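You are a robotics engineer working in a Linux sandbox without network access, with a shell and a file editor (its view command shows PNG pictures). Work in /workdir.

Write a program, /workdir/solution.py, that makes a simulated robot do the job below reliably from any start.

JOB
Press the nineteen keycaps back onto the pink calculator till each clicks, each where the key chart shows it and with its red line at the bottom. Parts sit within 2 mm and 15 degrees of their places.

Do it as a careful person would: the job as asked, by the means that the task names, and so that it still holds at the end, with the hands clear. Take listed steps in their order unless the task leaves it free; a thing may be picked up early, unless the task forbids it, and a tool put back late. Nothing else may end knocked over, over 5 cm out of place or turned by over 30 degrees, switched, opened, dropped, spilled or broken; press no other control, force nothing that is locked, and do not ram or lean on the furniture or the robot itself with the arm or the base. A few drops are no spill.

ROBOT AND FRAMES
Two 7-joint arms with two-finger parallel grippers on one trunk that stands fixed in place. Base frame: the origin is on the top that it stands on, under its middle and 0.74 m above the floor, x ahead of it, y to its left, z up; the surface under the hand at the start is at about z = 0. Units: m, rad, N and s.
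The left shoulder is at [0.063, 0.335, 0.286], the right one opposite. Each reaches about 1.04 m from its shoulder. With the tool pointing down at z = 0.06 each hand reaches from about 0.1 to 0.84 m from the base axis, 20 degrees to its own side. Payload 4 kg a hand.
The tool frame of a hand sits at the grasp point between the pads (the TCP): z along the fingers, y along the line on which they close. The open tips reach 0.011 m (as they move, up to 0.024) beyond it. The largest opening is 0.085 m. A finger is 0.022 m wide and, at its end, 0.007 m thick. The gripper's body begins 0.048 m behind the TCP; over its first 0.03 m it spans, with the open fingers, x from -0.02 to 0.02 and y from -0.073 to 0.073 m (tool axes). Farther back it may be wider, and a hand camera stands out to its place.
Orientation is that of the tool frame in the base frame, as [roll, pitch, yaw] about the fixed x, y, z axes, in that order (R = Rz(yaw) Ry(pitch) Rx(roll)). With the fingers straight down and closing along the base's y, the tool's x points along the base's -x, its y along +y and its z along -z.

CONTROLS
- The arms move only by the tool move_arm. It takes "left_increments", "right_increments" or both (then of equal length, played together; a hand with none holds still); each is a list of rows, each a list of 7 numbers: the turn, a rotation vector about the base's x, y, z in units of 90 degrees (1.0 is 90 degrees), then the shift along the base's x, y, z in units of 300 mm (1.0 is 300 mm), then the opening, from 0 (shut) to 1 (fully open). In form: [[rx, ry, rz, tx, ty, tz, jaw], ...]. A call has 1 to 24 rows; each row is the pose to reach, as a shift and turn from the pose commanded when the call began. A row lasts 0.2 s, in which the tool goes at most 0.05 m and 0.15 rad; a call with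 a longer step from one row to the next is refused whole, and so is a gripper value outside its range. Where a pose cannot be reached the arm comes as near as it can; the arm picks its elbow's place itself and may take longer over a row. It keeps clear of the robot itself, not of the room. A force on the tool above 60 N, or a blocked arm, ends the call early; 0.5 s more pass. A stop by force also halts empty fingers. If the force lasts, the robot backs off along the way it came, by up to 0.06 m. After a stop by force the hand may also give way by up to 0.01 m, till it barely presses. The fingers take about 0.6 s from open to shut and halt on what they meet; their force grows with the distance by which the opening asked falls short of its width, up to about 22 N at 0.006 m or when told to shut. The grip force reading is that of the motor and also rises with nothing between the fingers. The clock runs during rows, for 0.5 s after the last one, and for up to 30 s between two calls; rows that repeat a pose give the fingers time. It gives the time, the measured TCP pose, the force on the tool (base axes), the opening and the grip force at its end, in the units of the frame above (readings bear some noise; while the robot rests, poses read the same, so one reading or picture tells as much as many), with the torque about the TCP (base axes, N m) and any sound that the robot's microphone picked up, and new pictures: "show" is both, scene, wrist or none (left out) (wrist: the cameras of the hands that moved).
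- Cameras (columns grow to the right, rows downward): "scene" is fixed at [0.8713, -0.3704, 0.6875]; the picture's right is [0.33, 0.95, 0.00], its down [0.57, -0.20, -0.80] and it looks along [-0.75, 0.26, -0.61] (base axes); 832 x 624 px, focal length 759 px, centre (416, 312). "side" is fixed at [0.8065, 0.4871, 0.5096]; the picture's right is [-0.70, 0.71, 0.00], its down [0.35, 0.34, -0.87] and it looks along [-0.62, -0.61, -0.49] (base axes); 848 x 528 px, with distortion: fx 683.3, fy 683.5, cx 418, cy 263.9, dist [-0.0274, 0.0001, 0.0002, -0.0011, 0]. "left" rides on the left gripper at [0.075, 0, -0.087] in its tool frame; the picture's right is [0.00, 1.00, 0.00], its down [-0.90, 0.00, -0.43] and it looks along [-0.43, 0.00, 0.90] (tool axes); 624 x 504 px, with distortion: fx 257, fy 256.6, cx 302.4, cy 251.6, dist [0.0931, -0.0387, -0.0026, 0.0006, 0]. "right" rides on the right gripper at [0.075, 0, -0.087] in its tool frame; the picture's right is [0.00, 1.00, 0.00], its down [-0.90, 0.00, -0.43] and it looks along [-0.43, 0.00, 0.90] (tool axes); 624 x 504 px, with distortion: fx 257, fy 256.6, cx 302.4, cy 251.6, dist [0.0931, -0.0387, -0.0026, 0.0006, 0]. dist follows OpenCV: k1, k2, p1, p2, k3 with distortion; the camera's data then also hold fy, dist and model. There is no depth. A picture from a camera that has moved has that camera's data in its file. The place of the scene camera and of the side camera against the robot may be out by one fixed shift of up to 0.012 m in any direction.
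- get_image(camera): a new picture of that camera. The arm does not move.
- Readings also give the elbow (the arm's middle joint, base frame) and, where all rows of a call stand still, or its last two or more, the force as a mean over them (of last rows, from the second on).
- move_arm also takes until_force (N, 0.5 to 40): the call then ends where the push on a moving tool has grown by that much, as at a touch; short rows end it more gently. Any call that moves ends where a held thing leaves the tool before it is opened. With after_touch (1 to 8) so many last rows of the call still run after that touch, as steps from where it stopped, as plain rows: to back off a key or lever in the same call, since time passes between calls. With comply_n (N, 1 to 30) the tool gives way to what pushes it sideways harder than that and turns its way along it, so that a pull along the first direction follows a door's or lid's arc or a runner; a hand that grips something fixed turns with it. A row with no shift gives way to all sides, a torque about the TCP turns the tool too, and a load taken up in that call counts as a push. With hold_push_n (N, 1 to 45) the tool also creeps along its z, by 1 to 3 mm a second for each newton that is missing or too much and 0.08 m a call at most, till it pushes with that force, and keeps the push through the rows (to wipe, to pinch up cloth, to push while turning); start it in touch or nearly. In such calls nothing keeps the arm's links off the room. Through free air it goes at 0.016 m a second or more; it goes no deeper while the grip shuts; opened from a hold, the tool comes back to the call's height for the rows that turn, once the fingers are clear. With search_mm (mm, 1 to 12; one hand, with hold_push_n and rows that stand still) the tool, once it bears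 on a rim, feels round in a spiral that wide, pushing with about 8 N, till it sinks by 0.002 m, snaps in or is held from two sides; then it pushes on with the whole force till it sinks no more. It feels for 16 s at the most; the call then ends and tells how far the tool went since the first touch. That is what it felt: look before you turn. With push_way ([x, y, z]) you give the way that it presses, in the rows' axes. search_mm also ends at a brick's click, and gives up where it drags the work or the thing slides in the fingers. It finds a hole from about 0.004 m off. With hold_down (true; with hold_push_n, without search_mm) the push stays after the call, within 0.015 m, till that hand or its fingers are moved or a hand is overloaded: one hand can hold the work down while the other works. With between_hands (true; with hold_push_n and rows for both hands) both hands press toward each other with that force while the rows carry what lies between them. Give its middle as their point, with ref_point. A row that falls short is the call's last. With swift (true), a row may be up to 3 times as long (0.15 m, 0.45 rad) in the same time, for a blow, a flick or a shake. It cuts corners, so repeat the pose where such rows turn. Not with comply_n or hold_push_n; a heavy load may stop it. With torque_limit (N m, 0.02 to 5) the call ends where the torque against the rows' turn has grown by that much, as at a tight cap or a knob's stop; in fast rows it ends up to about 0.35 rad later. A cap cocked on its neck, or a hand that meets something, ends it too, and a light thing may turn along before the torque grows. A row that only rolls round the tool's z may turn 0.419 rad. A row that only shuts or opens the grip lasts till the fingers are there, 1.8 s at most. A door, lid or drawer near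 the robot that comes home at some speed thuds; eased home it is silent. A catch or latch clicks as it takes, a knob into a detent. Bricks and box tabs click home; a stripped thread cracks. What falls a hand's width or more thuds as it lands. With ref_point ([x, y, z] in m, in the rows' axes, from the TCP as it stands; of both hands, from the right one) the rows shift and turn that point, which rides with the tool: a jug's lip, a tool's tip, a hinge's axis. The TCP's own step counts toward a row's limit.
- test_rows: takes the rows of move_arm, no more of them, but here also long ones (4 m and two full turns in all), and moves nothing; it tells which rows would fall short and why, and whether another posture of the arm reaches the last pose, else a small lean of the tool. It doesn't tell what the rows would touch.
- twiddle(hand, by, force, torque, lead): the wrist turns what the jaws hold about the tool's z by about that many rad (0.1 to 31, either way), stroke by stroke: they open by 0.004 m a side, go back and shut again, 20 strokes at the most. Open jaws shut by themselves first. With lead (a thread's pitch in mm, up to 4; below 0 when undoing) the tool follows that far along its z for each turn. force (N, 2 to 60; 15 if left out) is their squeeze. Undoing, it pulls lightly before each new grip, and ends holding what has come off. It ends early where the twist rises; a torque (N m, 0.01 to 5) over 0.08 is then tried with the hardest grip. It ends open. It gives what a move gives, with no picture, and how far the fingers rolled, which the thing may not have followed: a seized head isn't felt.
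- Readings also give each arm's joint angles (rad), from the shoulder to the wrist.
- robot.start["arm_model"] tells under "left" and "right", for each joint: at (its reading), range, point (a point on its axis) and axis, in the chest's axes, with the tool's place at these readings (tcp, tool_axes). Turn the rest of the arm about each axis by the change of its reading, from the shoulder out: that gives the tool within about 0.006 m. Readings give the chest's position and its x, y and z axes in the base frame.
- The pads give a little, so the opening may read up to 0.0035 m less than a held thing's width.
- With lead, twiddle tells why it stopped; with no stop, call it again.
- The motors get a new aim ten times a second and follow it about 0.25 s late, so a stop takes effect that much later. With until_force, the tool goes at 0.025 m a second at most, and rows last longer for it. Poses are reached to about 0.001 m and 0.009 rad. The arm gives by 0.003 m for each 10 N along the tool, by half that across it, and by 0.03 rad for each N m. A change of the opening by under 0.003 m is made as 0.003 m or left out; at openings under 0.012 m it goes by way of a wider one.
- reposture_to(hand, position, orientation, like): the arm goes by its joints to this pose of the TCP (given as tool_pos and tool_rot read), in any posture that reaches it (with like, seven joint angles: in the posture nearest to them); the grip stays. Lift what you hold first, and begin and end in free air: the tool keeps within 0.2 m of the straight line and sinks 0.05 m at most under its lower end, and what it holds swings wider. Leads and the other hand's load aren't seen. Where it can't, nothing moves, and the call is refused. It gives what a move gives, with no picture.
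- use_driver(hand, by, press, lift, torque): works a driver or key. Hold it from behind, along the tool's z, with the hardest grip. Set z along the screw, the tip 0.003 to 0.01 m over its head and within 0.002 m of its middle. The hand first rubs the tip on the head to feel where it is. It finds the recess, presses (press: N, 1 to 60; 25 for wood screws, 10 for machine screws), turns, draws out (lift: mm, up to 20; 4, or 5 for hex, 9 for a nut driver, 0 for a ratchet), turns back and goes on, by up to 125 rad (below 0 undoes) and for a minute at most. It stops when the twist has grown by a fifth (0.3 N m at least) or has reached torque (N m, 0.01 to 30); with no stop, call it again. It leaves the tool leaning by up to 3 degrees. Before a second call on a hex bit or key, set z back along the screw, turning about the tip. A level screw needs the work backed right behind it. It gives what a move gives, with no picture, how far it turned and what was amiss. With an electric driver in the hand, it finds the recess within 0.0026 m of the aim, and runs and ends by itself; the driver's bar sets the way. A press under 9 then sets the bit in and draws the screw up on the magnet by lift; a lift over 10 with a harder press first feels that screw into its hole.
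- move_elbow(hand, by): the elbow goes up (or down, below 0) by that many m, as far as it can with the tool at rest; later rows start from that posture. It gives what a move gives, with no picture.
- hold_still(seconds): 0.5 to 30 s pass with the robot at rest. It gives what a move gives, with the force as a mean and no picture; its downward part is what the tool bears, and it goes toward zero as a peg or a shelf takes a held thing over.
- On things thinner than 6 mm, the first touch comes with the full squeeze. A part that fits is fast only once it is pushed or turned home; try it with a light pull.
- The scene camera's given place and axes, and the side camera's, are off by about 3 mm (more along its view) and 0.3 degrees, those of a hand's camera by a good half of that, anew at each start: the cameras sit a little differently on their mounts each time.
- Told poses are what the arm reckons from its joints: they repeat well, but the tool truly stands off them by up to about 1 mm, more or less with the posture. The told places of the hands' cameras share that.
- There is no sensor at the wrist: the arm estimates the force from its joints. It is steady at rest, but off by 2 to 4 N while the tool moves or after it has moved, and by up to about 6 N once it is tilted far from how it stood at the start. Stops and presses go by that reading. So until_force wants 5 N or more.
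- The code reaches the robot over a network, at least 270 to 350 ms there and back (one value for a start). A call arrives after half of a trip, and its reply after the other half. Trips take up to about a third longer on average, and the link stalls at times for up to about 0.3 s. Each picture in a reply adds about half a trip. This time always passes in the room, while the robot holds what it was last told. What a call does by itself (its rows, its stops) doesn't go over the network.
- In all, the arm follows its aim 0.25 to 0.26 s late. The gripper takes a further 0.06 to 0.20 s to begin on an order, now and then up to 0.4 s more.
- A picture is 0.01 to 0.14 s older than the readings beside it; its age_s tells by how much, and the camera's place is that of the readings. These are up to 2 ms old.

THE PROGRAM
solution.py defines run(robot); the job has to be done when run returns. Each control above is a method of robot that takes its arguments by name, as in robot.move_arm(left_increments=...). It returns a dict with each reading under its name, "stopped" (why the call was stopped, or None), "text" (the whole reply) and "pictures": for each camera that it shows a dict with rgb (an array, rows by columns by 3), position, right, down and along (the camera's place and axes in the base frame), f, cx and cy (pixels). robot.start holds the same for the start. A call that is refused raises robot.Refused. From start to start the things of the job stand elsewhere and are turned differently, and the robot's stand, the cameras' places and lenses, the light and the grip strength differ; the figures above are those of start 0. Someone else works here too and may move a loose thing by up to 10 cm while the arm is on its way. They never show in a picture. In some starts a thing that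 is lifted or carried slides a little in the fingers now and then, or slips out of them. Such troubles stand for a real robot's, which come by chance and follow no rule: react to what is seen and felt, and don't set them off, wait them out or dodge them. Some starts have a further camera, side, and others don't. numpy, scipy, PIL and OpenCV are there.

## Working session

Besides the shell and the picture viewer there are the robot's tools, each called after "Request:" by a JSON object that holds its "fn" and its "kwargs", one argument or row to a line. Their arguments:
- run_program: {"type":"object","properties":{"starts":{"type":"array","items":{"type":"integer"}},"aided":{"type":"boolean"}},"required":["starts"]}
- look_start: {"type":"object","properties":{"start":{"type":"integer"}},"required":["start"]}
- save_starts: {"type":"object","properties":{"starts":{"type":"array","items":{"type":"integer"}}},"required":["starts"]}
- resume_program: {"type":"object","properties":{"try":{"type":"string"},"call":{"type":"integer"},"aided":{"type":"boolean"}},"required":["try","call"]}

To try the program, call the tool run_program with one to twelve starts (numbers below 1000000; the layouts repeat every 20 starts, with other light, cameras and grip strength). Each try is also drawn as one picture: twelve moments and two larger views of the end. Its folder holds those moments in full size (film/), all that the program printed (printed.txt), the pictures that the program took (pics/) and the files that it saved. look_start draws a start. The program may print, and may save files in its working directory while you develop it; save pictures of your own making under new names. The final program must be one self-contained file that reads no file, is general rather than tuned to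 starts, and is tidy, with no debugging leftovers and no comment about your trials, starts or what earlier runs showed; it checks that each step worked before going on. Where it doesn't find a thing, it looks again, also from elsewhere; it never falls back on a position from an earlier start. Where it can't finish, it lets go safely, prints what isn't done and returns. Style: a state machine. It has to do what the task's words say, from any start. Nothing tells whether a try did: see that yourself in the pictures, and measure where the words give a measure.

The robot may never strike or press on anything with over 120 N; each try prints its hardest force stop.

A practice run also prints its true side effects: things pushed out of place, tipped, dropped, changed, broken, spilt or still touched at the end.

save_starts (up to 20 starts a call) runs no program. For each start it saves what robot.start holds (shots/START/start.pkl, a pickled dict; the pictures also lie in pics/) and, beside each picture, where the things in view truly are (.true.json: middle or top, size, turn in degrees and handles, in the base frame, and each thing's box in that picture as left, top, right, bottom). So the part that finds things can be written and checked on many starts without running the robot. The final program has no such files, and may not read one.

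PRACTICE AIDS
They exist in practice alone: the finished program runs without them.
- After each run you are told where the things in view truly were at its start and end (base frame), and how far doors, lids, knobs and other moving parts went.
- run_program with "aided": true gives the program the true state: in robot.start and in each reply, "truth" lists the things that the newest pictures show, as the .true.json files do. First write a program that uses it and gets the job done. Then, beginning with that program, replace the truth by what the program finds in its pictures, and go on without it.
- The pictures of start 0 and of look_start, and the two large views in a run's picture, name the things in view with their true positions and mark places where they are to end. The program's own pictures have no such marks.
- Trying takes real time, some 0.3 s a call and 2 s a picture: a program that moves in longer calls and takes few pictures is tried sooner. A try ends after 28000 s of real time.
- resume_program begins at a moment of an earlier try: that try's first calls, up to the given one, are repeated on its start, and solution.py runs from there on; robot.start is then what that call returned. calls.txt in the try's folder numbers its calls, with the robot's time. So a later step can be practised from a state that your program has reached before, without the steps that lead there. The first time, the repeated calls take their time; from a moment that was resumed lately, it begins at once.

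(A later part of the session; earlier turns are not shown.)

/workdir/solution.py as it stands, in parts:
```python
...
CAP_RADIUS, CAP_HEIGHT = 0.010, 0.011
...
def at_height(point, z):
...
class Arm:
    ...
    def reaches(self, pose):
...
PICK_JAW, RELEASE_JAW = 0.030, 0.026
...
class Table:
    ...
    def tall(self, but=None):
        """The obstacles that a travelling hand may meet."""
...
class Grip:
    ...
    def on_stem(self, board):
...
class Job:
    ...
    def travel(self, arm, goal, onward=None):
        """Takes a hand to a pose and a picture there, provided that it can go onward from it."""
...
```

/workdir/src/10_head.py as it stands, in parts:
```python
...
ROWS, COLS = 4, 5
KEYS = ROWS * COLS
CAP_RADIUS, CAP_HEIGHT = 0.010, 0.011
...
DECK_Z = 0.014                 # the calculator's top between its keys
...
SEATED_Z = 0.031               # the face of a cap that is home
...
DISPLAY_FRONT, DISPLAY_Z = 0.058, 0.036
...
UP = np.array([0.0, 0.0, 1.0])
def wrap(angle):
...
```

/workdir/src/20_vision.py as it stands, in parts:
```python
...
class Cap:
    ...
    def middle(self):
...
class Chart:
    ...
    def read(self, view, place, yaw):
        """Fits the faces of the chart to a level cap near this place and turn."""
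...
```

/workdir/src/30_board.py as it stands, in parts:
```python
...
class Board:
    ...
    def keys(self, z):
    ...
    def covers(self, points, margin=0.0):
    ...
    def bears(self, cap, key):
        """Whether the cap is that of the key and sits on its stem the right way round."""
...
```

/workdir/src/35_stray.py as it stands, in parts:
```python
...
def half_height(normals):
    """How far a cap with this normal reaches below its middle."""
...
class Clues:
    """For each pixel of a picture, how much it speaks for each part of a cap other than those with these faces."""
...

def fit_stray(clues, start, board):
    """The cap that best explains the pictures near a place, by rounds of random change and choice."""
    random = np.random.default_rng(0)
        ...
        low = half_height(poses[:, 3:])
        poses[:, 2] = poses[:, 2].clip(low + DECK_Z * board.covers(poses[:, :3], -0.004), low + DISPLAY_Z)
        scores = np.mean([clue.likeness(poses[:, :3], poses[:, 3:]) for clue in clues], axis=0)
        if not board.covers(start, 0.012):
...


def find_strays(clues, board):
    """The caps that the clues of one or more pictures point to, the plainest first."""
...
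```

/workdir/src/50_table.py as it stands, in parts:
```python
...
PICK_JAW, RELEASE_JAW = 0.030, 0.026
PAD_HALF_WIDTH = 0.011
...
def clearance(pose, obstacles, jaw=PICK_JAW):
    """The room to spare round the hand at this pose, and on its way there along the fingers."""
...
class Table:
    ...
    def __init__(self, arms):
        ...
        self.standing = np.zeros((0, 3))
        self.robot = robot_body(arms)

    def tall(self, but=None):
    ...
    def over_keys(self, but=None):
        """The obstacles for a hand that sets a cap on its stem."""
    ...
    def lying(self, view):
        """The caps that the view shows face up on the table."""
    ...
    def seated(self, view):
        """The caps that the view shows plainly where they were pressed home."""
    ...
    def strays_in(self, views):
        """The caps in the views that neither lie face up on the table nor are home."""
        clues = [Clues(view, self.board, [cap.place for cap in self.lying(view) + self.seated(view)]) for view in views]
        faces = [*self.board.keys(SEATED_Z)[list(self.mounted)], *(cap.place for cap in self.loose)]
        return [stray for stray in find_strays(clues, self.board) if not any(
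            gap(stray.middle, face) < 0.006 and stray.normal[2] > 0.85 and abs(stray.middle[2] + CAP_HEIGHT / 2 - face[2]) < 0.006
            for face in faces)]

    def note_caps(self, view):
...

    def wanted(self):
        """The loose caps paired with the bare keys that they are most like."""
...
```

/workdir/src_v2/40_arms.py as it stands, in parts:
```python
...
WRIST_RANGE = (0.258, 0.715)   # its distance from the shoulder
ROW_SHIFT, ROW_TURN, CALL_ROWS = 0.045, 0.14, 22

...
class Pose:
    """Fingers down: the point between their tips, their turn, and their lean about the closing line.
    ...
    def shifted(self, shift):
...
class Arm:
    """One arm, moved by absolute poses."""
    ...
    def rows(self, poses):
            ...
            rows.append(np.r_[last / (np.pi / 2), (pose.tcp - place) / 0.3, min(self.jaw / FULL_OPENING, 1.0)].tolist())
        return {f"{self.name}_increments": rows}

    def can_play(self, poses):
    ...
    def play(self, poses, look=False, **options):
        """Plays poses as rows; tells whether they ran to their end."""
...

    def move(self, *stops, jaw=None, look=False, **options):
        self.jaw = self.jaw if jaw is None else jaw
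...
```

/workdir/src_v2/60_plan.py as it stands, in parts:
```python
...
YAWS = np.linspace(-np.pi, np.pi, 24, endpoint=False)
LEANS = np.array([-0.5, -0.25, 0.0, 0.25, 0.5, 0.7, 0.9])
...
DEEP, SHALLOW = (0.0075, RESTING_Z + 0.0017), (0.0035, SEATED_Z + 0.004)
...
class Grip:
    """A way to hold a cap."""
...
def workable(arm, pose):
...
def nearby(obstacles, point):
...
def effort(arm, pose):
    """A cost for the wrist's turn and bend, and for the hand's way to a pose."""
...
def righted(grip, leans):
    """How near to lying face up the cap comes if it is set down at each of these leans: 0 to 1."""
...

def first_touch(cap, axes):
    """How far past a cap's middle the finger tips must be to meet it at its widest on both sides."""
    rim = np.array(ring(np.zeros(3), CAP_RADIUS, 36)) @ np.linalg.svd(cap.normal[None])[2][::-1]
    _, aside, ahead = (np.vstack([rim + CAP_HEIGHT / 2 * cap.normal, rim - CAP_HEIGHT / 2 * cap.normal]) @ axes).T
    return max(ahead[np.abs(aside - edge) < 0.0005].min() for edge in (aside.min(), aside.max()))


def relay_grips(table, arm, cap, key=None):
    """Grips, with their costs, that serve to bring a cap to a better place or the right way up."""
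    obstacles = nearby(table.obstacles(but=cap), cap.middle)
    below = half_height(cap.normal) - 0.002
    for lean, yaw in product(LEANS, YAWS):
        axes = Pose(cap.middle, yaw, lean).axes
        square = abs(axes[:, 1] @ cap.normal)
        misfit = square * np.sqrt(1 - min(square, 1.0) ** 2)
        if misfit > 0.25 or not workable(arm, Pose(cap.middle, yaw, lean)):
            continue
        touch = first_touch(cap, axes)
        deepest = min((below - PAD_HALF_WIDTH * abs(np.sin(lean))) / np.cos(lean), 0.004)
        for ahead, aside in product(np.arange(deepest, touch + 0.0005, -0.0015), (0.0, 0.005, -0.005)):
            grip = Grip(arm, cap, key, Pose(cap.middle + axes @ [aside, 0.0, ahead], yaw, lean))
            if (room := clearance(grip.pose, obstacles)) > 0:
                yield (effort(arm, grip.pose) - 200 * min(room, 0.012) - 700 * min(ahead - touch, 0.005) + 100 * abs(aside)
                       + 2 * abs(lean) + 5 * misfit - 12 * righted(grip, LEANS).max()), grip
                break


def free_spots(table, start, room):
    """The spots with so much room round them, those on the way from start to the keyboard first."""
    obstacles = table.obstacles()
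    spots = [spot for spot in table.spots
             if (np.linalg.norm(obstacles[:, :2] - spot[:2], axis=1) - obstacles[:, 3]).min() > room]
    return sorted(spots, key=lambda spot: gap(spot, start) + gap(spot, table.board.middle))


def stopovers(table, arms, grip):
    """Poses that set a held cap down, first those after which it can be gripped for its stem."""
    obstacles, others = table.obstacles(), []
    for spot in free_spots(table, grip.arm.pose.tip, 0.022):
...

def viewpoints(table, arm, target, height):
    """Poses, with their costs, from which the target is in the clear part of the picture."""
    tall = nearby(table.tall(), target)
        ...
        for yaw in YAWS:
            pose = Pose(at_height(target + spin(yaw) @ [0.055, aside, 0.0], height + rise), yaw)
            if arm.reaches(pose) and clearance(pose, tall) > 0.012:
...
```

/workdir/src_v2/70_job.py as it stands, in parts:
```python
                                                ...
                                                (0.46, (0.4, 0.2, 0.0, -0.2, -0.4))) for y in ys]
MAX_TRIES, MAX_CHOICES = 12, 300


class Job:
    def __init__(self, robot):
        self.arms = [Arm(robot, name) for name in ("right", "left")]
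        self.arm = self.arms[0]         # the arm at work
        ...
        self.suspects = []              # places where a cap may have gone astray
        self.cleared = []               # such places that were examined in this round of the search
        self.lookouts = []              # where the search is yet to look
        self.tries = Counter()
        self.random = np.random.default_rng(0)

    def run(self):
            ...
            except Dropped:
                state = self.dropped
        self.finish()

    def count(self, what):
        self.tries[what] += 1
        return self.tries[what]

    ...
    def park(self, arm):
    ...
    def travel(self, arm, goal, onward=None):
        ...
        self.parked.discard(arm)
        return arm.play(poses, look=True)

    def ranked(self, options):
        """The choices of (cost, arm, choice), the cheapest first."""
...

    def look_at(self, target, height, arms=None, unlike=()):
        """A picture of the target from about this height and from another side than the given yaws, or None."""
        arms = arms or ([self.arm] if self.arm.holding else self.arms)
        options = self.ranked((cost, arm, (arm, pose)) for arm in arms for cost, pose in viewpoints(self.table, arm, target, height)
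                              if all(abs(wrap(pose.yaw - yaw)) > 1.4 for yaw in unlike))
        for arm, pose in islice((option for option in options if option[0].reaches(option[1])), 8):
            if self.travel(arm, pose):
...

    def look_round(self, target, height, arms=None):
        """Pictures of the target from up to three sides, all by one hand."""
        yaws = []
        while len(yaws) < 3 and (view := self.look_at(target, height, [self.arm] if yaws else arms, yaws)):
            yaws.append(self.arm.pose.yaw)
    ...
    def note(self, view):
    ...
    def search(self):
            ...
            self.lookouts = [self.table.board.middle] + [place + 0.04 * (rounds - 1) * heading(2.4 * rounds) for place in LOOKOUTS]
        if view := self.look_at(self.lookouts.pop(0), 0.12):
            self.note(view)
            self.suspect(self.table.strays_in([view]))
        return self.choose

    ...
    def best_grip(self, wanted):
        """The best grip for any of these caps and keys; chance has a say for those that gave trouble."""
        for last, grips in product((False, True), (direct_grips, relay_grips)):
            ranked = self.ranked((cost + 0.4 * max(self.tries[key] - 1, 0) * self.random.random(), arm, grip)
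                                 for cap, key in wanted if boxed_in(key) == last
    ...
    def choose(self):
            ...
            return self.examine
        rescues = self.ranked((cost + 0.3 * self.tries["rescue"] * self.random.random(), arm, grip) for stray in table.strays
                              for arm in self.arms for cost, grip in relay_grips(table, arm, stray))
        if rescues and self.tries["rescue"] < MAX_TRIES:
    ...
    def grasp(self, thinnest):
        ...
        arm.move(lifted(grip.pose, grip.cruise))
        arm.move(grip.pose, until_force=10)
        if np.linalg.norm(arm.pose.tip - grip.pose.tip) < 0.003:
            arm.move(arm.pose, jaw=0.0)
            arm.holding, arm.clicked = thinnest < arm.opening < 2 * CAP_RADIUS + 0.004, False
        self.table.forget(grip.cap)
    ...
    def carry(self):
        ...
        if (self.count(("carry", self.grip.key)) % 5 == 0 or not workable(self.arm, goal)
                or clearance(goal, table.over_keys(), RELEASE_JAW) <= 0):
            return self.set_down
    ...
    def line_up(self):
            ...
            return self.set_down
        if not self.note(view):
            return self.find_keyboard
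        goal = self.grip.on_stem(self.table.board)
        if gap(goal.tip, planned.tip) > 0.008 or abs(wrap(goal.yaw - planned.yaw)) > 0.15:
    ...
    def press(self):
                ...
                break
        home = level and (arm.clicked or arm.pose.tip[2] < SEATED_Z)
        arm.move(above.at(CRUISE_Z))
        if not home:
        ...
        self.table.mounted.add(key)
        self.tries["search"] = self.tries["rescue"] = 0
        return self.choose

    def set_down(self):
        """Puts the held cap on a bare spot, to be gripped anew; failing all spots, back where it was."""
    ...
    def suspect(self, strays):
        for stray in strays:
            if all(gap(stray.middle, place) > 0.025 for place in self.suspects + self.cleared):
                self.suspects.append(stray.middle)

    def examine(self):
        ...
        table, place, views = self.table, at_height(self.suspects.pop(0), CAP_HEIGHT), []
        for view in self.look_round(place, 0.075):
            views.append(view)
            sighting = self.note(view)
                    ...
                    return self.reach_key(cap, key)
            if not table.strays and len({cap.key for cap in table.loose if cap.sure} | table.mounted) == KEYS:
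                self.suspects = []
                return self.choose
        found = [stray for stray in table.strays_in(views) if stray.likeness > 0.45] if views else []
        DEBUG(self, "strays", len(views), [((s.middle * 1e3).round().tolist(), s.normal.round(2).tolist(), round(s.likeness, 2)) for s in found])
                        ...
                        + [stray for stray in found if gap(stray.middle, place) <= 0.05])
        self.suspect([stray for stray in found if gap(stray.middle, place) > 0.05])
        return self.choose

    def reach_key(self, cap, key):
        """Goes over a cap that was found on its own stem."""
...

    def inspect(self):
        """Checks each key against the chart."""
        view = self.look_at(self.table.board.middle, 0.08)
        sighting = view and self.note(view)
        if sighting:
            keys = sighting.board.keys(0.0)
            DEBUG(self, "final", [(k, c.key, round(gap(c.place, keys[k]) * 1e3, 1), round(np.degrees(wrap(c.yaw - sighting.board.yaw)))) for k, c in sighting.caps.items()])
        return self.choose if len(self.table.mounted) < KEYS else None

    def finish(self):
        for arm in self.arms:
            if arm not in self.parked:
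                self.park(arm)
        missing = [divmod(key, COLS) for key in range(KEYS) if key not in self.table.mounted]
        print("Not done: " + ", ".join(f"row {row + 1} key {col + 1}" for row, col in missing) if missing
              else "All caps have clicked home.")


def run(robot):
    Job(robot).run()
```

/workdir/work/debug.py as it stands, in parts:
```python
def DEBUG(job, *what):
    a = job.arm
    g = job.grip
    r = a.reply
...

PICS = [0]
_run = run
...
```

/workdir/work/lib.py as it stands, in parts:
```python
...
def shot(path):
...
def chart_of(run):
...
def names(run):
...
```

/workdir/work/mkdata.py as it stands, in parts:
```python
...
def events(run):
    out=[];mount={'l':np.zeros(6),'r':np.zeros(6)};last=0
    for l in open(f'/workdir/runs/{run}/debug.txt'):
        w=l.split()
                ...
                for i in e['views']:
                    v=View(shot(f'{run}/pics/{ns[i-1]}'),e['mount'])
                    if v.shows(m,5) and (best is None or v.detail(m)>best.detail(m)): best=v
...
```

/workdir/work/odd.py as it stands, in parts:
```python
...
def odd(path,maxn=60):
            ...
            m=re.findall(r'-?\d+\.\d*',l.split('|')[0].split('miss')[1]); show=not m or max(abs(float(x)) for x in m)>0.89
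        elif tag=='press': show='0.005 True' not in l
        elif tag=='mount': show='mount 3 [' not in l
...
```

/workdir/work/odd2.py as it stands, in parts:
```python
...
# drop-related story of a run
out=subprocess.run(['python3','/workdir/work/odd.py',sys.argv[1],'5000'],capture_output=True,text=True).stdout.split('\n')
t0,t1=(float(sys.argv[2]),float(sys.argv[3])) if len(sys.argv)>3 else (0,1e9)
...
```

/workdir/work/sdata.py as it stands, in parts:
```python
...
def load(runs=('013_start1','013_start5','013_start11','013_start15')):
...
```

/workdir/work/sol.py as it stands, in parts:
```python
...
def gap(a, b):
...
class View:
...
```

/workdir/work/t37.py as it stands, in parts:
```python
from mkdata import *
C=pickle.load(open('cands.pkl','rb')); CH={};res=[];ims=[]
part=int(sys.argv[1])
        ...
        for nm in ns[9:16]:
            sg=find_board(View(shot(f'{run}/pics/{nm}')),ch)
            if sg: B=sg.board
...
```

```bash
cd /workdir/work && cat > t39.py <<'E'
from mkdata import *
import sol
C=pickle.load(open('cands.pkl','rb')); rows=[]
f=sol.fit_stray
def g(cl,st,b):
    r=f(cl,st,b)
    if gap(st,m)<0.04: print('  ',(st*1e3).round(),(r.middle*1e3).round(),r.normal.round(2),round(r.likeness,2),round(r.marks,2))
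    return r
sol.fit_stray=g
for k in (12,22):
    lab,s,run,e,m,n=C[k]; ns=names(run); ch=chart_of(run); print(k,m,e['t'])
    tb=Table.__new__(Table); tb.chart=ch; tb.loose=[]; tb.standing=np.zeros((0,3))
    for nm in ns[9:16]:
        sg=find_board(View(shot(f'{run}/pics/{nm}')),ch)
        if sg: tb.board=sg.board
    L=[l.split() for l in open(f'/workdir/runs/{run}/debug.txt')]
    tb.mounted={0}|{int(w[w.index('key')+1]) for w in L if w[2]=='press' and w[4]=='True' and float(w[0])<e['t']}
    V=[View(shot(f'{run}/pics/{ns[i-1]}'),e['mount']) for i in e['views']]
    print([bool(tb.note_board(v)) for v in V],tb.mounted,tb.board)
    tb.strays_in(V); ims=[]
    for v in V:
        u=v.pixels(m); M=np.array([[2,0,150-2*u[0]],[0,2,110-2*u[1]]],float)
        ims.append(cv2.warpAffine(v.rgb[...,::-1].astype('u1'),M,(300,220),flags=cv2.INTER_CUBIC))
    rows.append(np.hstack((ims*3)[:3]))
cv2.imwrite('a.png',np.vstack(rows))
E
python3 t39.py
```

```text
12 [ 0.249 -0.071  0.027] 3025.6
[True, True, True] {0, 3, 9, 13, 14, 15, 17, 19} Board(middle=array([ 0.26138074, -0.01586658,  0.        ]), yaw=0.034917657410028786)
   [246. -72.  33.] [249. -71.  25.] [0.26 0.04 0.96] 0.85 0.84
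22 [0.177 0.022 0.023] 1290.1
[True, False, True] {0, 1, 2, 3, 4, 5, 6, 7, 9, 10, 11, 12, 13, 14, 15, 17, 19} Board(middle=array([0.20701146, 0.03013464, 0.        ]), yaw=0.00397353237848161)
```

View /workdir/work/a.png

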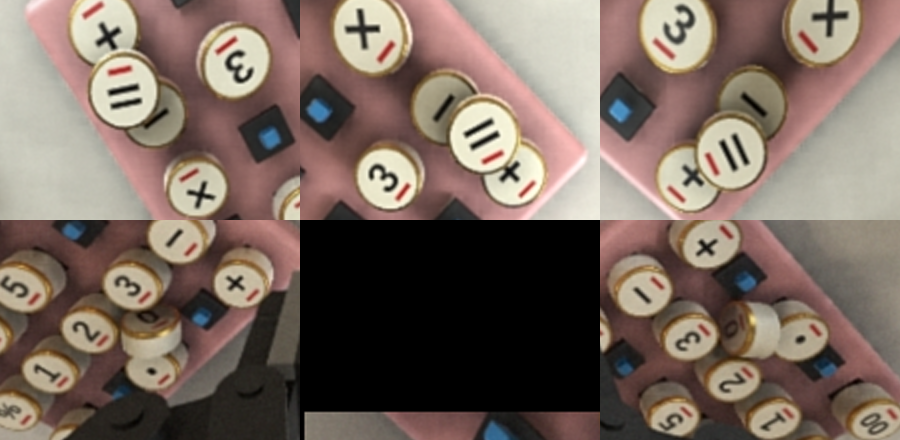

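```bash
cd /workdir && python3 - <<'E'
def sub(f,a,b,n=1):
    s=open(f).read(); assert s.count(a)>=1,(f,a); assert n!=1 or s.count(a)==1,(f,a,s.count(a)); open(f,'w').write(s.replace(a,b))
H,V,B,S,A,T,P,J=['src/'+x for x in '10_head.py 20_vision.py 30_board.py 35_stray.py 40_arms.py 50_table.py 60_plan.py 70_job.py'.split()]
sub(S,"def fit_stray(clues, start, board):","def fit_stray(clues, start, board, mounted):")
sub(S,"""        poses[:, 2] = poses[:, 2].clip(low + DECK_Z * board.covers(poses[:, :3], -0.004), low + DISPLAY_Z)
""","""        on_caps = np.linalg.norm(poses[:, None, :2] - board.keys(0.0)[list(mounted), :2], axis=2).min(1, initial=1.0) < 0.012
        floor = np.maximum(low + DECK_Z * board.covers(poses[:, :3], -0.004), (SEATED_Z + CAP_HEIGHT / 2) * on_caps)
        poses[:, 2] = poses[:, 2].clip(floor, low + DISPLAY_Z)
""")
sub(S,"def find_strays(clues, board):","def find_strays(clues, board, mounted):")
sub(S,"start, board)\n","start, board, mounted)\n")
sub(T,"""        faces = [*self.board.keys(SEATED_Z)[list(self.mounted)], *(cap.place for cap in self.loose)]
        return [stray for stray in find_strays(clues, self.board) if not any(
            gap(stray.middle, face) < 0.006 and stray.normal[2] > 0.85 and abs(stray.middle[2] + CAP_HEIGHT / 2 - face[2]) < 0.006
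            for face in faces)]
""","""        return [stray for stray in find_strays(clues, self.board, self.mounted)
                if stray.normal[2] < 0.85 or all(np.linalg.norm(stray.middle - cap.middle) > 0.007 for cap in self.loose)]
""")
E
cd work; sed -i 's/def g(cl,st,b):/def g(cl,st,*b):/; s/r=f(cl,st,b)/r=f(cl,st,*b)/' t39.py; (python3 t39.py > o1.txt & python3 t26.py 3 > o3.txt; wait; cat o1.txt; cut -c1-300 o3.txt); python3 t28.py "lambda n,s,d: d>0.005"
```

```text
12 [ 0.249 -0.071  0.027] 3025.6
[True, True, True] {0, 3, 9, 13, 14, 15, 17, 19} Board(middle=array([ 0.26138074, -0.01586658,  0.        ]), yaw=0.034917657410028786)
   [246. -72.  33.] [247. -71.  36.] [-0.37 -0.16 -0.91] 0.67 1.84
22 [0.177 0.022 0.023] 1290.1
[True, False, True] {0, 1, 2, 3, 4, 5, 6, 7, 9, 10, 11, 12, 13, 14, 15, 17, 19} Board(middle=array([0.20701146, 0.03013464, 0.        ]), yaw=0.00397353237848161)
true 83 like pct [0.5   0.624 0.9  ] err [ 1.4  3.8 11. ] tilt [ 3.   9.8 87. ] t 2.4
bad [(5, 0.93, 10.0, 50, 40), (8, 0.9, 3.8, 16, 151), (20, 0.69, 11.0, 10, 22), (20, 0.62, 4.8, -1, 147), (24, 1.12, 4.7, -7, 90), (31, 0.97, 8.3, 7, 26), (31, 0.83, 10.7, 87, 0)]
false [(0, 0.68, 1.2, 193, 80, 36), (2, 0.94, 2.5, 270, 59, 31), (2, 0.77, 1.7, 199, 81, 37), (3, 1.26, 3.2, 200, 88, 37), (3, 0.9, 3.3, 270, 59, 32), (3, 0.82, 2.8, 231, 175, 10), (3, 0.75, 2.1, 136, 78, 25), (4, 1.01, 2.0, 194, 75, 36), (4, 0.99, 3.7, 272, 59, 29), (4, 0.86, 3.0, 198, 99, 9), (4, 
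miss [(2, 27, 40), (3, 27, 40), (7, 27, 40), (17, 26, 37), (19, 26, 37), (25, 26, 37), (28, 26, 90), (29, 26, 90), (30, 26, 90), (32, 26, 90), (34, 26, 90)]
```

View /workdir/work/a.png

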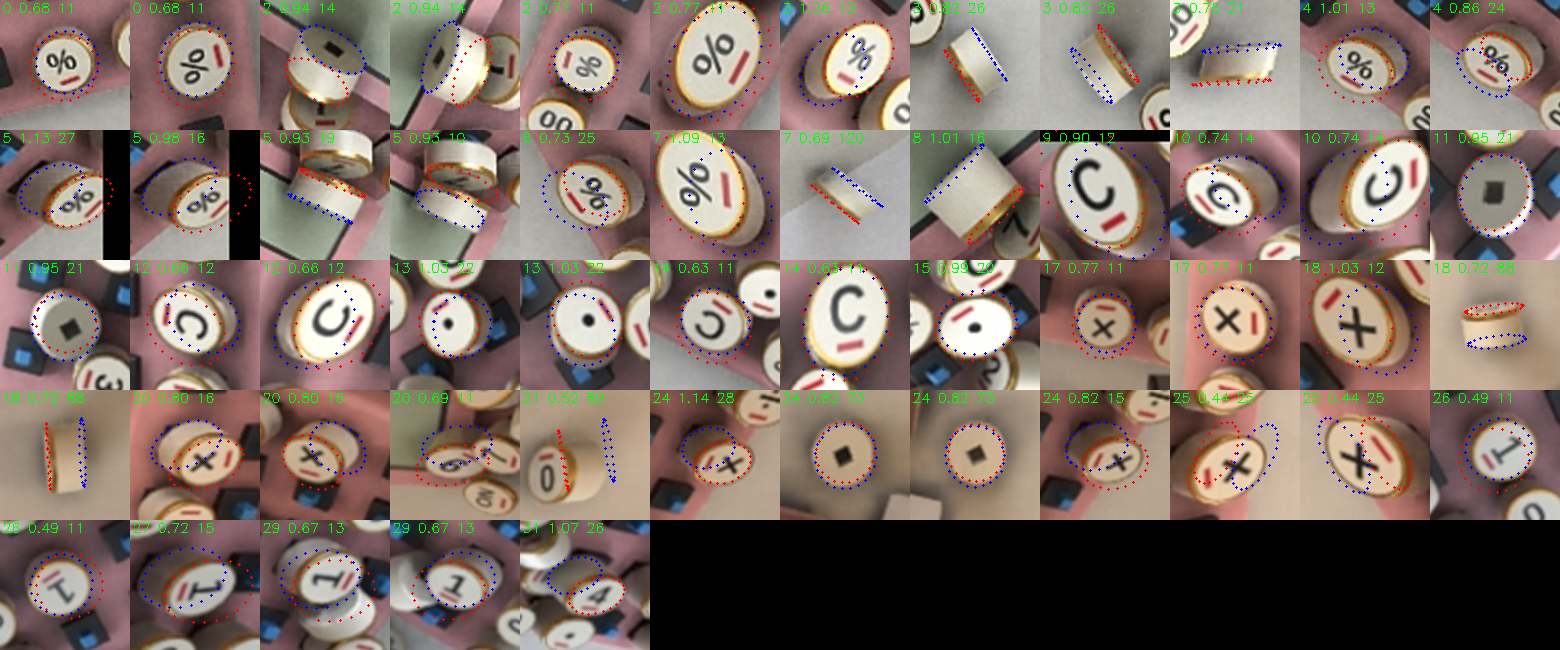

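```bash
cd /workdir && python3 - <<'E'
def sub(f,a,b,n=1):
    s=open(f).read(); assert s.count(a)>=1,(f,a); assert n!=1 or s.count(a)==1,(f,a,s.count(a)); open(f,'w').write(s.replace(a,b))
def between(f,a,b,new):
    s=open(f).read(); i=s.index(a); j=s.index(b,i); open(f,'w').write(s[:i]+new+s[j:])
H,V,B,S,A,T,P,J=['src/'+x for x in '10_head.py 20_vision.py 30_board.py 35_stray.py 40_arms.py 50_table.py 60_plan.py 70_job.py'.split()]
sub(T,"""        clues = [Clues(view, self.board, [cap.place for cap in self.lying(view) + self.seated(view)]) for view in views]
        return [stray for stray in find_strays(clues, self.board, self.mounted)
""","""        caps = sorted((cap for view in views for cap in self.lying(view) + self.seated(view)), key=lambda cap: -cap.detail)
        faces = [cap.place for i, cap in enumerate(caps) if all(gap(cap.place, other.place) > 0.01 for other in caps[:i])]
        return [stray for stray in find_strays([Clues(view, self.board, faces) for view in views], self.board, self.mounted)
""")
sub(T,'''    def wanted(self):''','''    def complete(self):
        """Whether each cap is known to be somewhere."""
        return len({cap.key for cap in self.loose if cap.sure} | self.mounted) + len(self.strays) >= KEYS

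    def wanted(self):''')
# arms
sub(A,"ROW_SHIFT, ROW_TURN, CALL_ROWS = 0.045, 0.14, 22","ROW_SHIFT, ROW_TURN, CALL_ROWS = 0.045, 0.14, 20")
sub(A,"""        return {f"{self.name}_increments": rows}
""","""        first = np.array(rows[0][:6])
        steps = int(max(np.linalg.norm(first[:3]) * np.pi / 2 / ROW_TURN, np.linalg.norm(first[3:]) * 0.3 / ROW_SHIFT) / 1.05) + 1
        lead_in = [[*(first * k / steps).tolist(), rows[0][6]] for k in range(1, min(steps, 4))]
        return {f"{self.name}_increments": lead_in + rows}
""")
sub(A,'''    def move(self, *stops''','''    def settle(self):
        """In free air: takes the measured pose for the commanded one where the arm has fallen short of it."""
        (place, axes), (aim_place, aim_axes) = self.tool, self.aim
        if np.linalg.norm(place - aim_place) > 0.003 or Rotation.from_matrix(axes @ aim_axes.T).magnitude() > 0.03:
            DEBUG(None, "settle", ((place - aim_place) * 1e3).round(1), round(Rotation.from_matrix(axes @ aim_axes.T).magnitude(), 3))
            self.aim = self.tool

    def move(self, *stops''')
# plan
between(P,"def first_touch","def free_spots",'''def first_touch(cap, axes):
    """How far past a cap's middle the finger tips come level with its top, and with its widest part."""
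    _, square, along = np.abs(cap.normal @ axes)
    top = -half_height(cap.normal @ axes)
    return top, top + 0.001 if square > 0.7 else -CAP_HEIGHT / 2 * along


def relay_grips(table, arm, cap, key=None):
    """Grips, with their costs, that serve to bring a cap to a better place or the right way up."""
    obstacles = nearby(table.obstacles(but=cap), cap.middle)
    below = half_height(cap.normal) - 0.002
    for lean, yaw in product(LEANS, YAWS):
        axes = Pose(cap.middle, yaw, lean).axes
        square = min(abs(axes[:, 1] @ cap.normal), 1.0)
        misfit = square * np.sqrt(1 - square ** 2)
        if misfit > 0.25 or not workable(arm, Pose(cap.middle, yaw, lean)):
            continue
        top, widest = first_touch(cap, axes)
        for aside in (0.0, 0.004, -0.004, 0.0075, -0.0075):
            deepest = min((below + aside * np.sin(lean) - PAD_HALF_WIDTH * abs(np.sin(lean))) / np.cos(lean), 0.004)
            for ahead in np.arange(deepest, top + 0.001, -0.001):
                grip = Grip(arm, cap, key, Pose(cap.middle + axes @ [aside, 0.0, ahead], yaw, lean))
                if (room := clearance(grip.pose, obstacles)) > 0:
                    weakness = np.interp(ahead - widest, [-0.006, 0.0, 0.002, 0.005], [16.0, 8.0, 2.0, 0.0])
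                    yield (effort(arm, grip.pose) - 200 * min(room, 0.012) + weakness + 5e4 * aside ** 2
                           + 2 * abs(lean) + 8 * misfit - 12 * righted(grip, LEANS).max()), grip
                    break


def accessible(table, arms, key):
    """Whether a hand can come down on the stem of this key at all."""
    depth, release = SHALLOW
    tip, obstacles = table.board.keys(release - depth)[key], nearby(table.over_keys(), table.board.middle)
    return any(workable(arm, Pose(tip, yaw)) and clearance(Pose(tip, yaw), obstacles, RELEASE_JAW) > 0
               for arm in arms for yaw in YAWS)


''')
sub(P,'''def viewpoints(table, arm, target, height):
    """Poses, with their costs, from which the target is in the clear part of the picture."""''','''def viewpoints(table, arm, target, height, past):
    """Poses, with their costs, that show the target clear of the fingers; these stand so far past it."""''')
sub(P,"[0.055, aside, 0.0]","[past, aside, 0.0]")
# job
sub(J,"""MAX_TRIES, MAX_CHOICES = 12, 300
""","""WORK_AREA = np.array([[0.03, -0.54], [0.60, 0.54]])     # the part of the table that the survey covers
MAX_TRIES, MAX_CHOICES = 12, 250
""")
sub(J,"""        self.arms = [Arm(robot, name)""","""        self.robot = robot
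        self.arms = [Arm(robot, name)""")
sub(J,"""                state = self.dropped
        self.finish()
""","""                state = self.dropped
            except self.robot.Refused as refusal:
                print("The robot refused a move:", refusal)
                state = None
        self.finish()
""")
sub(J,"""        return arm.play(poses, look=True)
""","""        arrived = arm.play(poses, look=True)
        arm.settle()
        return arrived
""")
sub(J,"def look_at(self, target, height, arms=None, unlike=()):","def look_at(self, target, height, arms=None, unlike=(), past=0.055):")
sub(J,"""        options = self.ranked((cost, arm, (arm, pose)) for arm in arms for cost, pose in viewpoints(self.table, arm, target, height)
""","""        options = self.ranked((cost, arm, (arm, pose)) for arm in arms
                              for cost, pose in viewpoints(self.table, arm, target, height, past)
""")
sub(J,"def look_round(self, target, height, arms=None):","def look_round(self, target, height, arms=None, past=0.055):")
sub(J,"[self.arm] if yaws else arms, yaws)):","[self.arm] if yaws else arms, yaws, past)):")
sub(J,"""            self.cleared = []
            self.lookouts =""","""            self.suspects += [stray.middle for stray in self.table.strays]
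            self.cleared, self.table.strays = [], []
            self.lookouts =""")
sub(J,"""        if view := self.look_at(self.lookouts.pop(0), 0.12):
            self.note(view)
            self.suspect(self.table.strays_in([view]))
""","""        if view := self.look_at(self.lookouts.pop(0), 0.12):
            self.note(view)
            self.suspect(self.table.strays_in([view]))
""")
sub(J,'''        for last, grips in product((False, True), (direct_grips, relay_grips)):
''','''        wanted = [(cap, key) for cap, key in wanted if accessible(self.table, self.arms, key)]
        for last, grips in product((False, True), (direct_grips, relay_grips)):
''')
sub(J,"cost + 0.3 * self.tries[\"rescue\"] * self.random.random(), arm, grip) for stray in table.strays\n                              for arm in self.arms",
      "cost + 0.5 * self.tries[\"rescue\"] * self.random.random(), arm, grip)\n                              for stray in table.strays for arm in self.arms")
sub(J,"""        arm.move(grip.pose, until_force=10)
        if np.linalg.norm(arm.pose.tip - grip.pose.tip) < 0.003:
            arm.move(arm.pose, jaw=0.0)
""","""        arm.move(grip.pose, until_force=14)
        DEBUG(self, "down", ((arm.pose.tip - grip.pose.tip) * 1e3).round(1))
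        if np.linalg.norm(arm.pose.tip - grip.pose.tip) < 0.003:
            arm.move(arm.pose, jaw=0.0)
            DEBUG(self, "shut", round(arm.opening * 1e3, 1))
""")
sub(J,"or clearance(goal, table.over_keys(), RELEASE_JAW) <= 0):","or clearance(goal.shifted(0.0015 * UP), table.over_keys(), RELEASE_JAW - 0.002) <= 0):")
sub(J,"""        if not self.note(view):
            return self.find_keyboard
""","""        if not self.note(view) and self.count(("unseen", self.grip.key)) % 2:
            return self.find_keyboard
""")
sub(J,"""        home = level and (arm.clicked or arm.pose.tip[2] < SEATED_Z)
""","""        home = level and (arm.clicked or self.tries["press", key] > 0 and arm.pose.tip[2] < SEATED_Z)
""")
sub(J,"""        self.tries["search"] = self.tries["rescue"] = 0
""","""        self.tries["search"] = self.tries["rescue"] = 0
        self.lookouts = []
""")
sub(J,"""            if all(gap(stray.middle, place) > 0.025 for place in self.suspects + self.cleared):
""","""            known = self.suspects + self.cleared + [other.middle for other in self.table.strays]
            if (stray.middle[:2] == stray.middle[:2].clip(*WORK_AREA)).all() and all(gap(stray.middle, place) > 0.025 for place in known):
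""")
sub(J,"""        for view in self.look_round(place, 0.075):
""","""        table.strays = [stray for stray in table.strays if gap(stray.middle, place) > 0.02]
        for view in self.look_round(place, 0.075, past=0.025):
""")
sub(J,"""            if not table.strays and len({cap.key for cap in table.loose if cap.sure} | table.mounted) == KEYS:
""","""            if table.complete():
""")
sub(J,"if stray.likeness > 0.45] if views","if stray.likeness > 0.42] if views")
sub(J,"""        self.suspect([stray for stray in found if gap(stray.middle, place) > 0.05])
""","""        self.suspect([stray for stray in found if gap(stray.middle, place) > 0.05])
        if table.complete():
            self.suspects = []
""")
between(J,"    def inspect(self):","def run(robot):",'''    def inspect(self):
        """Checks each key against the chart."""
        table, self.right = self.table, set()
        for view in self.look_round(table.board.middle, 0.08):
            if sighting := self.note(view):
                self.right |= {key for key, cap in sighting.caps.items() if table.board.bears(cap, key)}
                DEBUG(self, "final", [(k, c.key, round(gap(c.place, table.board.keys(0.0)[k]) * 1e3, 1), round(np.degrees(wrap(c.yaw - table.board.yaw)))) for k, c in sighting.caps.items()])
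            if len(self.right) == KEYS:
                break
        return self.choose if len(table.mounted) < KEYS else None

    def finish(self):
        """Lets go, takes the hands clear and reports."""
        try:
            if self.arm.holding:
                self.set_down()
        except Dropped:
            print("A cap fell while it was being put back.")
        for arm in self.arms:
            if arm not in self.parked:
                self.park(arm)
        for key in range(KEYS):
            name = f"row {key // COLS + 1}, key {key % COLS + 1}"
            if key not in self.table.mounted:
                print(f"Not done: {name}.")
            elif self.right is not None and key not in self.right:
                print(f"Pressed home, but not seen to match the chart: {name}.")
        if self.right is not None and len(self.right) == KEYS:
            print("All caps have clicked home and match the chart.")


''')
sub(J,"""        self.tries = Counter()
""","""        self.right = None               # the keys that the last check showed as the chart has them
        self.tries = Counter()
""")
E
python3 - <<'E'
s=open('/workdir/work/debug.py').read()
s=s.replace("    a = job.arm\n","    job = JOB[0] = job or JOB[0]\n    a = job.arm\n").replace("PICS = [0]","PICS, JOB = [0], [None]")
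open('/workdir/work/debug.py','w').write(s)
s=open('/workdir/work/odd.py').read()
s=s.replace("        elif tag=='press':","""        elif tag=='down':
            m=re.findall(r'-?\\d+\\.\\d*',l.split('|')[0].split('down')[1]); show=max(abs(float(x)) for x in m)>1.2 or 'stopped' in l
        elif tag=='shut': show=not 19<float(w[3])<21
        elif tag=='press':""")
open('/workdir/work/odd.py','w').write(s)
E
cd work && python3 t30.py | cut -c1-200
```

```text
[ 235. -124.   24.] [-0.08 -0.43  0.9 ] 1.27 256 1.4 0.2
    -9.5 left [0. 0. 2.] 1.31 0.0 -> 43 (array([300.4, 200.2,   9.4]), np.float64(0.52), np.float64(0.25)) [-0.16 -0.13  0.98] 0.0
[271. -90.  36.] [-0.09 -0.05  0.99] 0.92 1117 1.4 0.3
    -11.6 left [ 0.  0. -4.] 0.52 0.0 -> 43 (array([300. , 200. ,   2.5]), np.float64(0.52), np.float64(0.0)) [-0.09 -0.05  0.99] 0.0
[ 232. -120.   40.] [ 0.85 -0.29  0.44] 0.89 251 1.2 0.0
    -11.3 left [ 0.  0. -4.] -0.26 0.0 -> 43 (array([301. , 201.7,   6.8]), np.float64(1.05), np.float64(-0.5)) [0.34 0.47 0.82] 0.0
[270. -76.  36.] [ 0.03 -0.03  1.  ] 0.74 1124 1.2 0.2
    -11.8 left [ 0.  0. -4.] -0.52 0.0 -> 43 (array([300., 200.,   2.]), np.float64(0.52), np.float64(0.0)) [0.04 0.01 1.  ] 0.0
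[331.  28.  10.] [ 0.81 -0.58  0.04] 0.71 294 1.2 0.3
    -10.6 left [-0.7  0.7 -3.9] 2.36 -0.25 -> 43 (array([300. , 196.9,   9.3]), np.float64(1.57), np.float64(0.9)) [ 0.16 -0.36  0.92] 0.0
[ 235. -124.   23.] [-0.28 -0.3   0.91] 1.09 221 2.0 0.3
    -9.2 left [0. 0. 3.] 0.79 0.0 -> 43 (array([300.6, 200.4,  10. ]), np.float64(0.52), np.float64(0.25)) [-0.14 -0.1   0.99] 0.0
[ 226. -154.   20.] [ 0.06  0.05 -1.  ] 0.95 9 2.0 0.8
    12.3 right [ 1.6 -2.8  9.7] -1.05 -0.5 -> 54 (array([294.9, 191.2,   9.3]), np.float64(-2.09), np.float64(0.9)) [ 0.56  0.81 -0.16] 0.0
[332.  27.  10.] [ 0.83 -0.56 -0.  ] 0.84 358 2.0 0.8
    -11.8 left [-0.9  0.5 -3.9] 2.62 -0.25 -> 43 (array([300. , 196.9,   9.3]), np.float64(1.57), np.float64(0.9)) [-0.08 -0.41  0.91] 0.0
[ 235. -124.   24.] [-0.36 -0.32  0.88] 1.15 206 1.7 0.2
    -8.6 left [0. 0. 3.] 0.79 0.0 -> 43 (array([300.6, 200.4,  10.7]), np.float64(0.52), np.float64(0.25)) [-0.23 -0.1   0.97] 0.0
[266. -81.  37.] [ 0.07 -0.    1.  ] 0.66 1113 1.7 0.4
    -11.9 left [ 0.  0. -4.] 0.0 0.0 -> 43 (array([300. , 200. ,   2.2]), np.float64(0.52), np.float64(0.0)) [0.06 0.03 1.  ] 0.0
[332.  27.  11.] [ 0.79 -0.61  0.1 ] 0.58 360 1.7 0.4
    -11.6 left [ 0.  0. -4.] 2.36 0.0 -> 43 (array([300. , 196.9,   9.3]), np.float64(1.57), np.float64(0.9)) [ 0.13 -0.54  0.83] 0.0
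[ 234. -124.   24.] [-0.29 -0.37  0.88] 1.15 145 2.1 0.2
    -8.5 left [0. 0. 3.] 0.79 0.0 -> 43 (array([300.6, 200.4,  10.6]), np.float64(0.52), np.float64(0.25)) [-0.17 -0.17  0.97] 0.0
[ 257. -104.   25.] [-0.13  0.45  0.88] 1.03 45 2.1 0.5
    1.5 left [0. 4. 7.] 1.57 0.0 -> 43 (array([301.1, 201.9,  15.6]), np.float64(1.05), np.float64(-0.25)) [-0.    0.25  0.97] 0.0
[ 225. -155.   24.] [-0.24 -0.36 -0.9 ] 0.98 86 2.1 0.7
    7.9 left [0. 0. 8.] 1.05 0.0 -> 43 (array([300. , 206.3,  15.9]), np.float64(1.57), np.float64(0.9)) [-0.03 -0.97 -0.22] 0.0
[331.  27.  10.] [ 0.82 -0.57 -0.05] 0.77 358 2.1 0.8
    -11.7 left [-0.9  0.5 -3.9] 2.62 -0.25 -> 43 (array([300. , 196.9,   9.3]), np.float64(1.57), np.float64(0.9)) [-0.09 -0.45  0.89] 0.0
[ 230. -124.   24.] [-0.09 -0.2   0.98] 1.17 113 2.7 0.6
    -3.6 left [-1.3  1.3  3.2] -0.79 -0.5 -> 43 (array([299.1, 198.5,  10.8]), np.float64(1.05), np.float64(-0.5)) [ 0.21 -0.04  0.98] 0.0
[ 258. -104.   24.] [-0.27  0.35  0.9 ] 1.01 0 2.7 0.9
[ 225. -153.   23.] [-0.19 -0.06 -0.98] 0.98 51 2.7 1.5
    9.1 left [-0.2 -0.   8.7] 0.26 -0.5 -> 43 (array([300. , 208.5,  11.8]), np.float64(1.57), np.float64(0.9)) [ 0.   -1.    0.03] 0.0
[ 256. -126.   25.] [-0.68  0.73 -0.04] 0.93 46 2.7 1.8
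    2.8 left [3.7 3.7 9.6] 0.79 -0.25 -> 42 (array([306.5, 203.8,  18.3]), np.float64(0.52), np.float64(0.0)) [-0.48  0.88 -0.05] 0.0
[332.  27.  10.] [ 0.83 -0.55 -0.02] 0.75 354 2.7 1.9
    -11.9 left [-0.9  0.5 -3.9] 2.62 -0.25 -> 43 (array([300. , 196.9,   9.3]), np.float64(1.57), np.float64(0.9)) [-0.06 -0.43  0.9 ] 0.0
[266. -88.  36.] [-0.13 -0.17  0.98] 0.63 1085 2.7 2.2
    -11.2 left [ 0.  0. -1.] 1.05 0.0 -> 43 (array([300. , 200. ,   6.5]), np.float64(0.52), np.float64(0.0)) [-0.2  -0.08  0.98] 0.0
```

```bash
cd /workdir && python3 - <<'E'
def sub(f,a,b,n=1):
    s=open(f).read(); assert s.count(a)==1,(f,a,s.count(a)); open(f,'w').write(s.replace(a,b))
sub('src/35_stray.py',"""        floor = np.maximum(low + DECK_Z * board.covers(poses[:, :3], -0.004), (SEATED_Z + CAP_HEIGHT / 2) * on_caps)
""","""        floor = np.maximum.reduce([low, (DECK_Z + np.maximum(low, CAP_RADIUS)) * board.covers(poses[:, :3], -0.004),
                                   (SEATED_Z + CAP_HEIGHT / 2) * on_caps])
""")
E
cat > work/exp5.py <<'E'

class Exp(Job):
    """releases caps on purpose during carries, to practise the recovery"""
    rng=None
    def choose(self):
        if self.arm.reply['time']>1500 or self.tries['search']>1: return None
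        return Job.choose(self)
    def carry(self):
        A=self.arm; T=self.table
        if self.rng is None: self.rng=np.random.default_rng(int(abs(A.pose.tip[1])*1e5)); self.done=set()
        rng=self.rng
        if len(T.mounted) not in self.done and len(T.mounted) in (2,5,8,11,14,17,19):
            self.done.add(len(T.mounted))
            goal=self.grip.on_stem(T.board)
            for _ in range(20):
                f=rng.choice([rng.uniform(0.2,0.7),rng.uniform(0.6,1.0),rng.uniform(0.8,1.0)])
                p=Pose(at_height(A.pose.tip*(1-f)+goal.tip*f+rng.uniform(-0.01,0.01,3),0.048),A.pose.yaw,rng.choice([0,0,0.2,-0.2]))
                if A.reaches(p) and clearance(p,T.tall())>0.015 and self.travel(A,p):
                    A.holding=False; A.move(p,jaw=PICK_JAW); DEBUG(self,'LETGO'); raise Dropped
        return Job.carry(self)

def _run(robot):
    Exp(robot).run()
E
cat src/*.py work/debug.py work/exp5.py > solution.py && python3 -c "import solution" && rm -rf __pycache__ && (python3 -m pyflakes solution.py 2>/dev/null | head)
```

```text
(no output)
```

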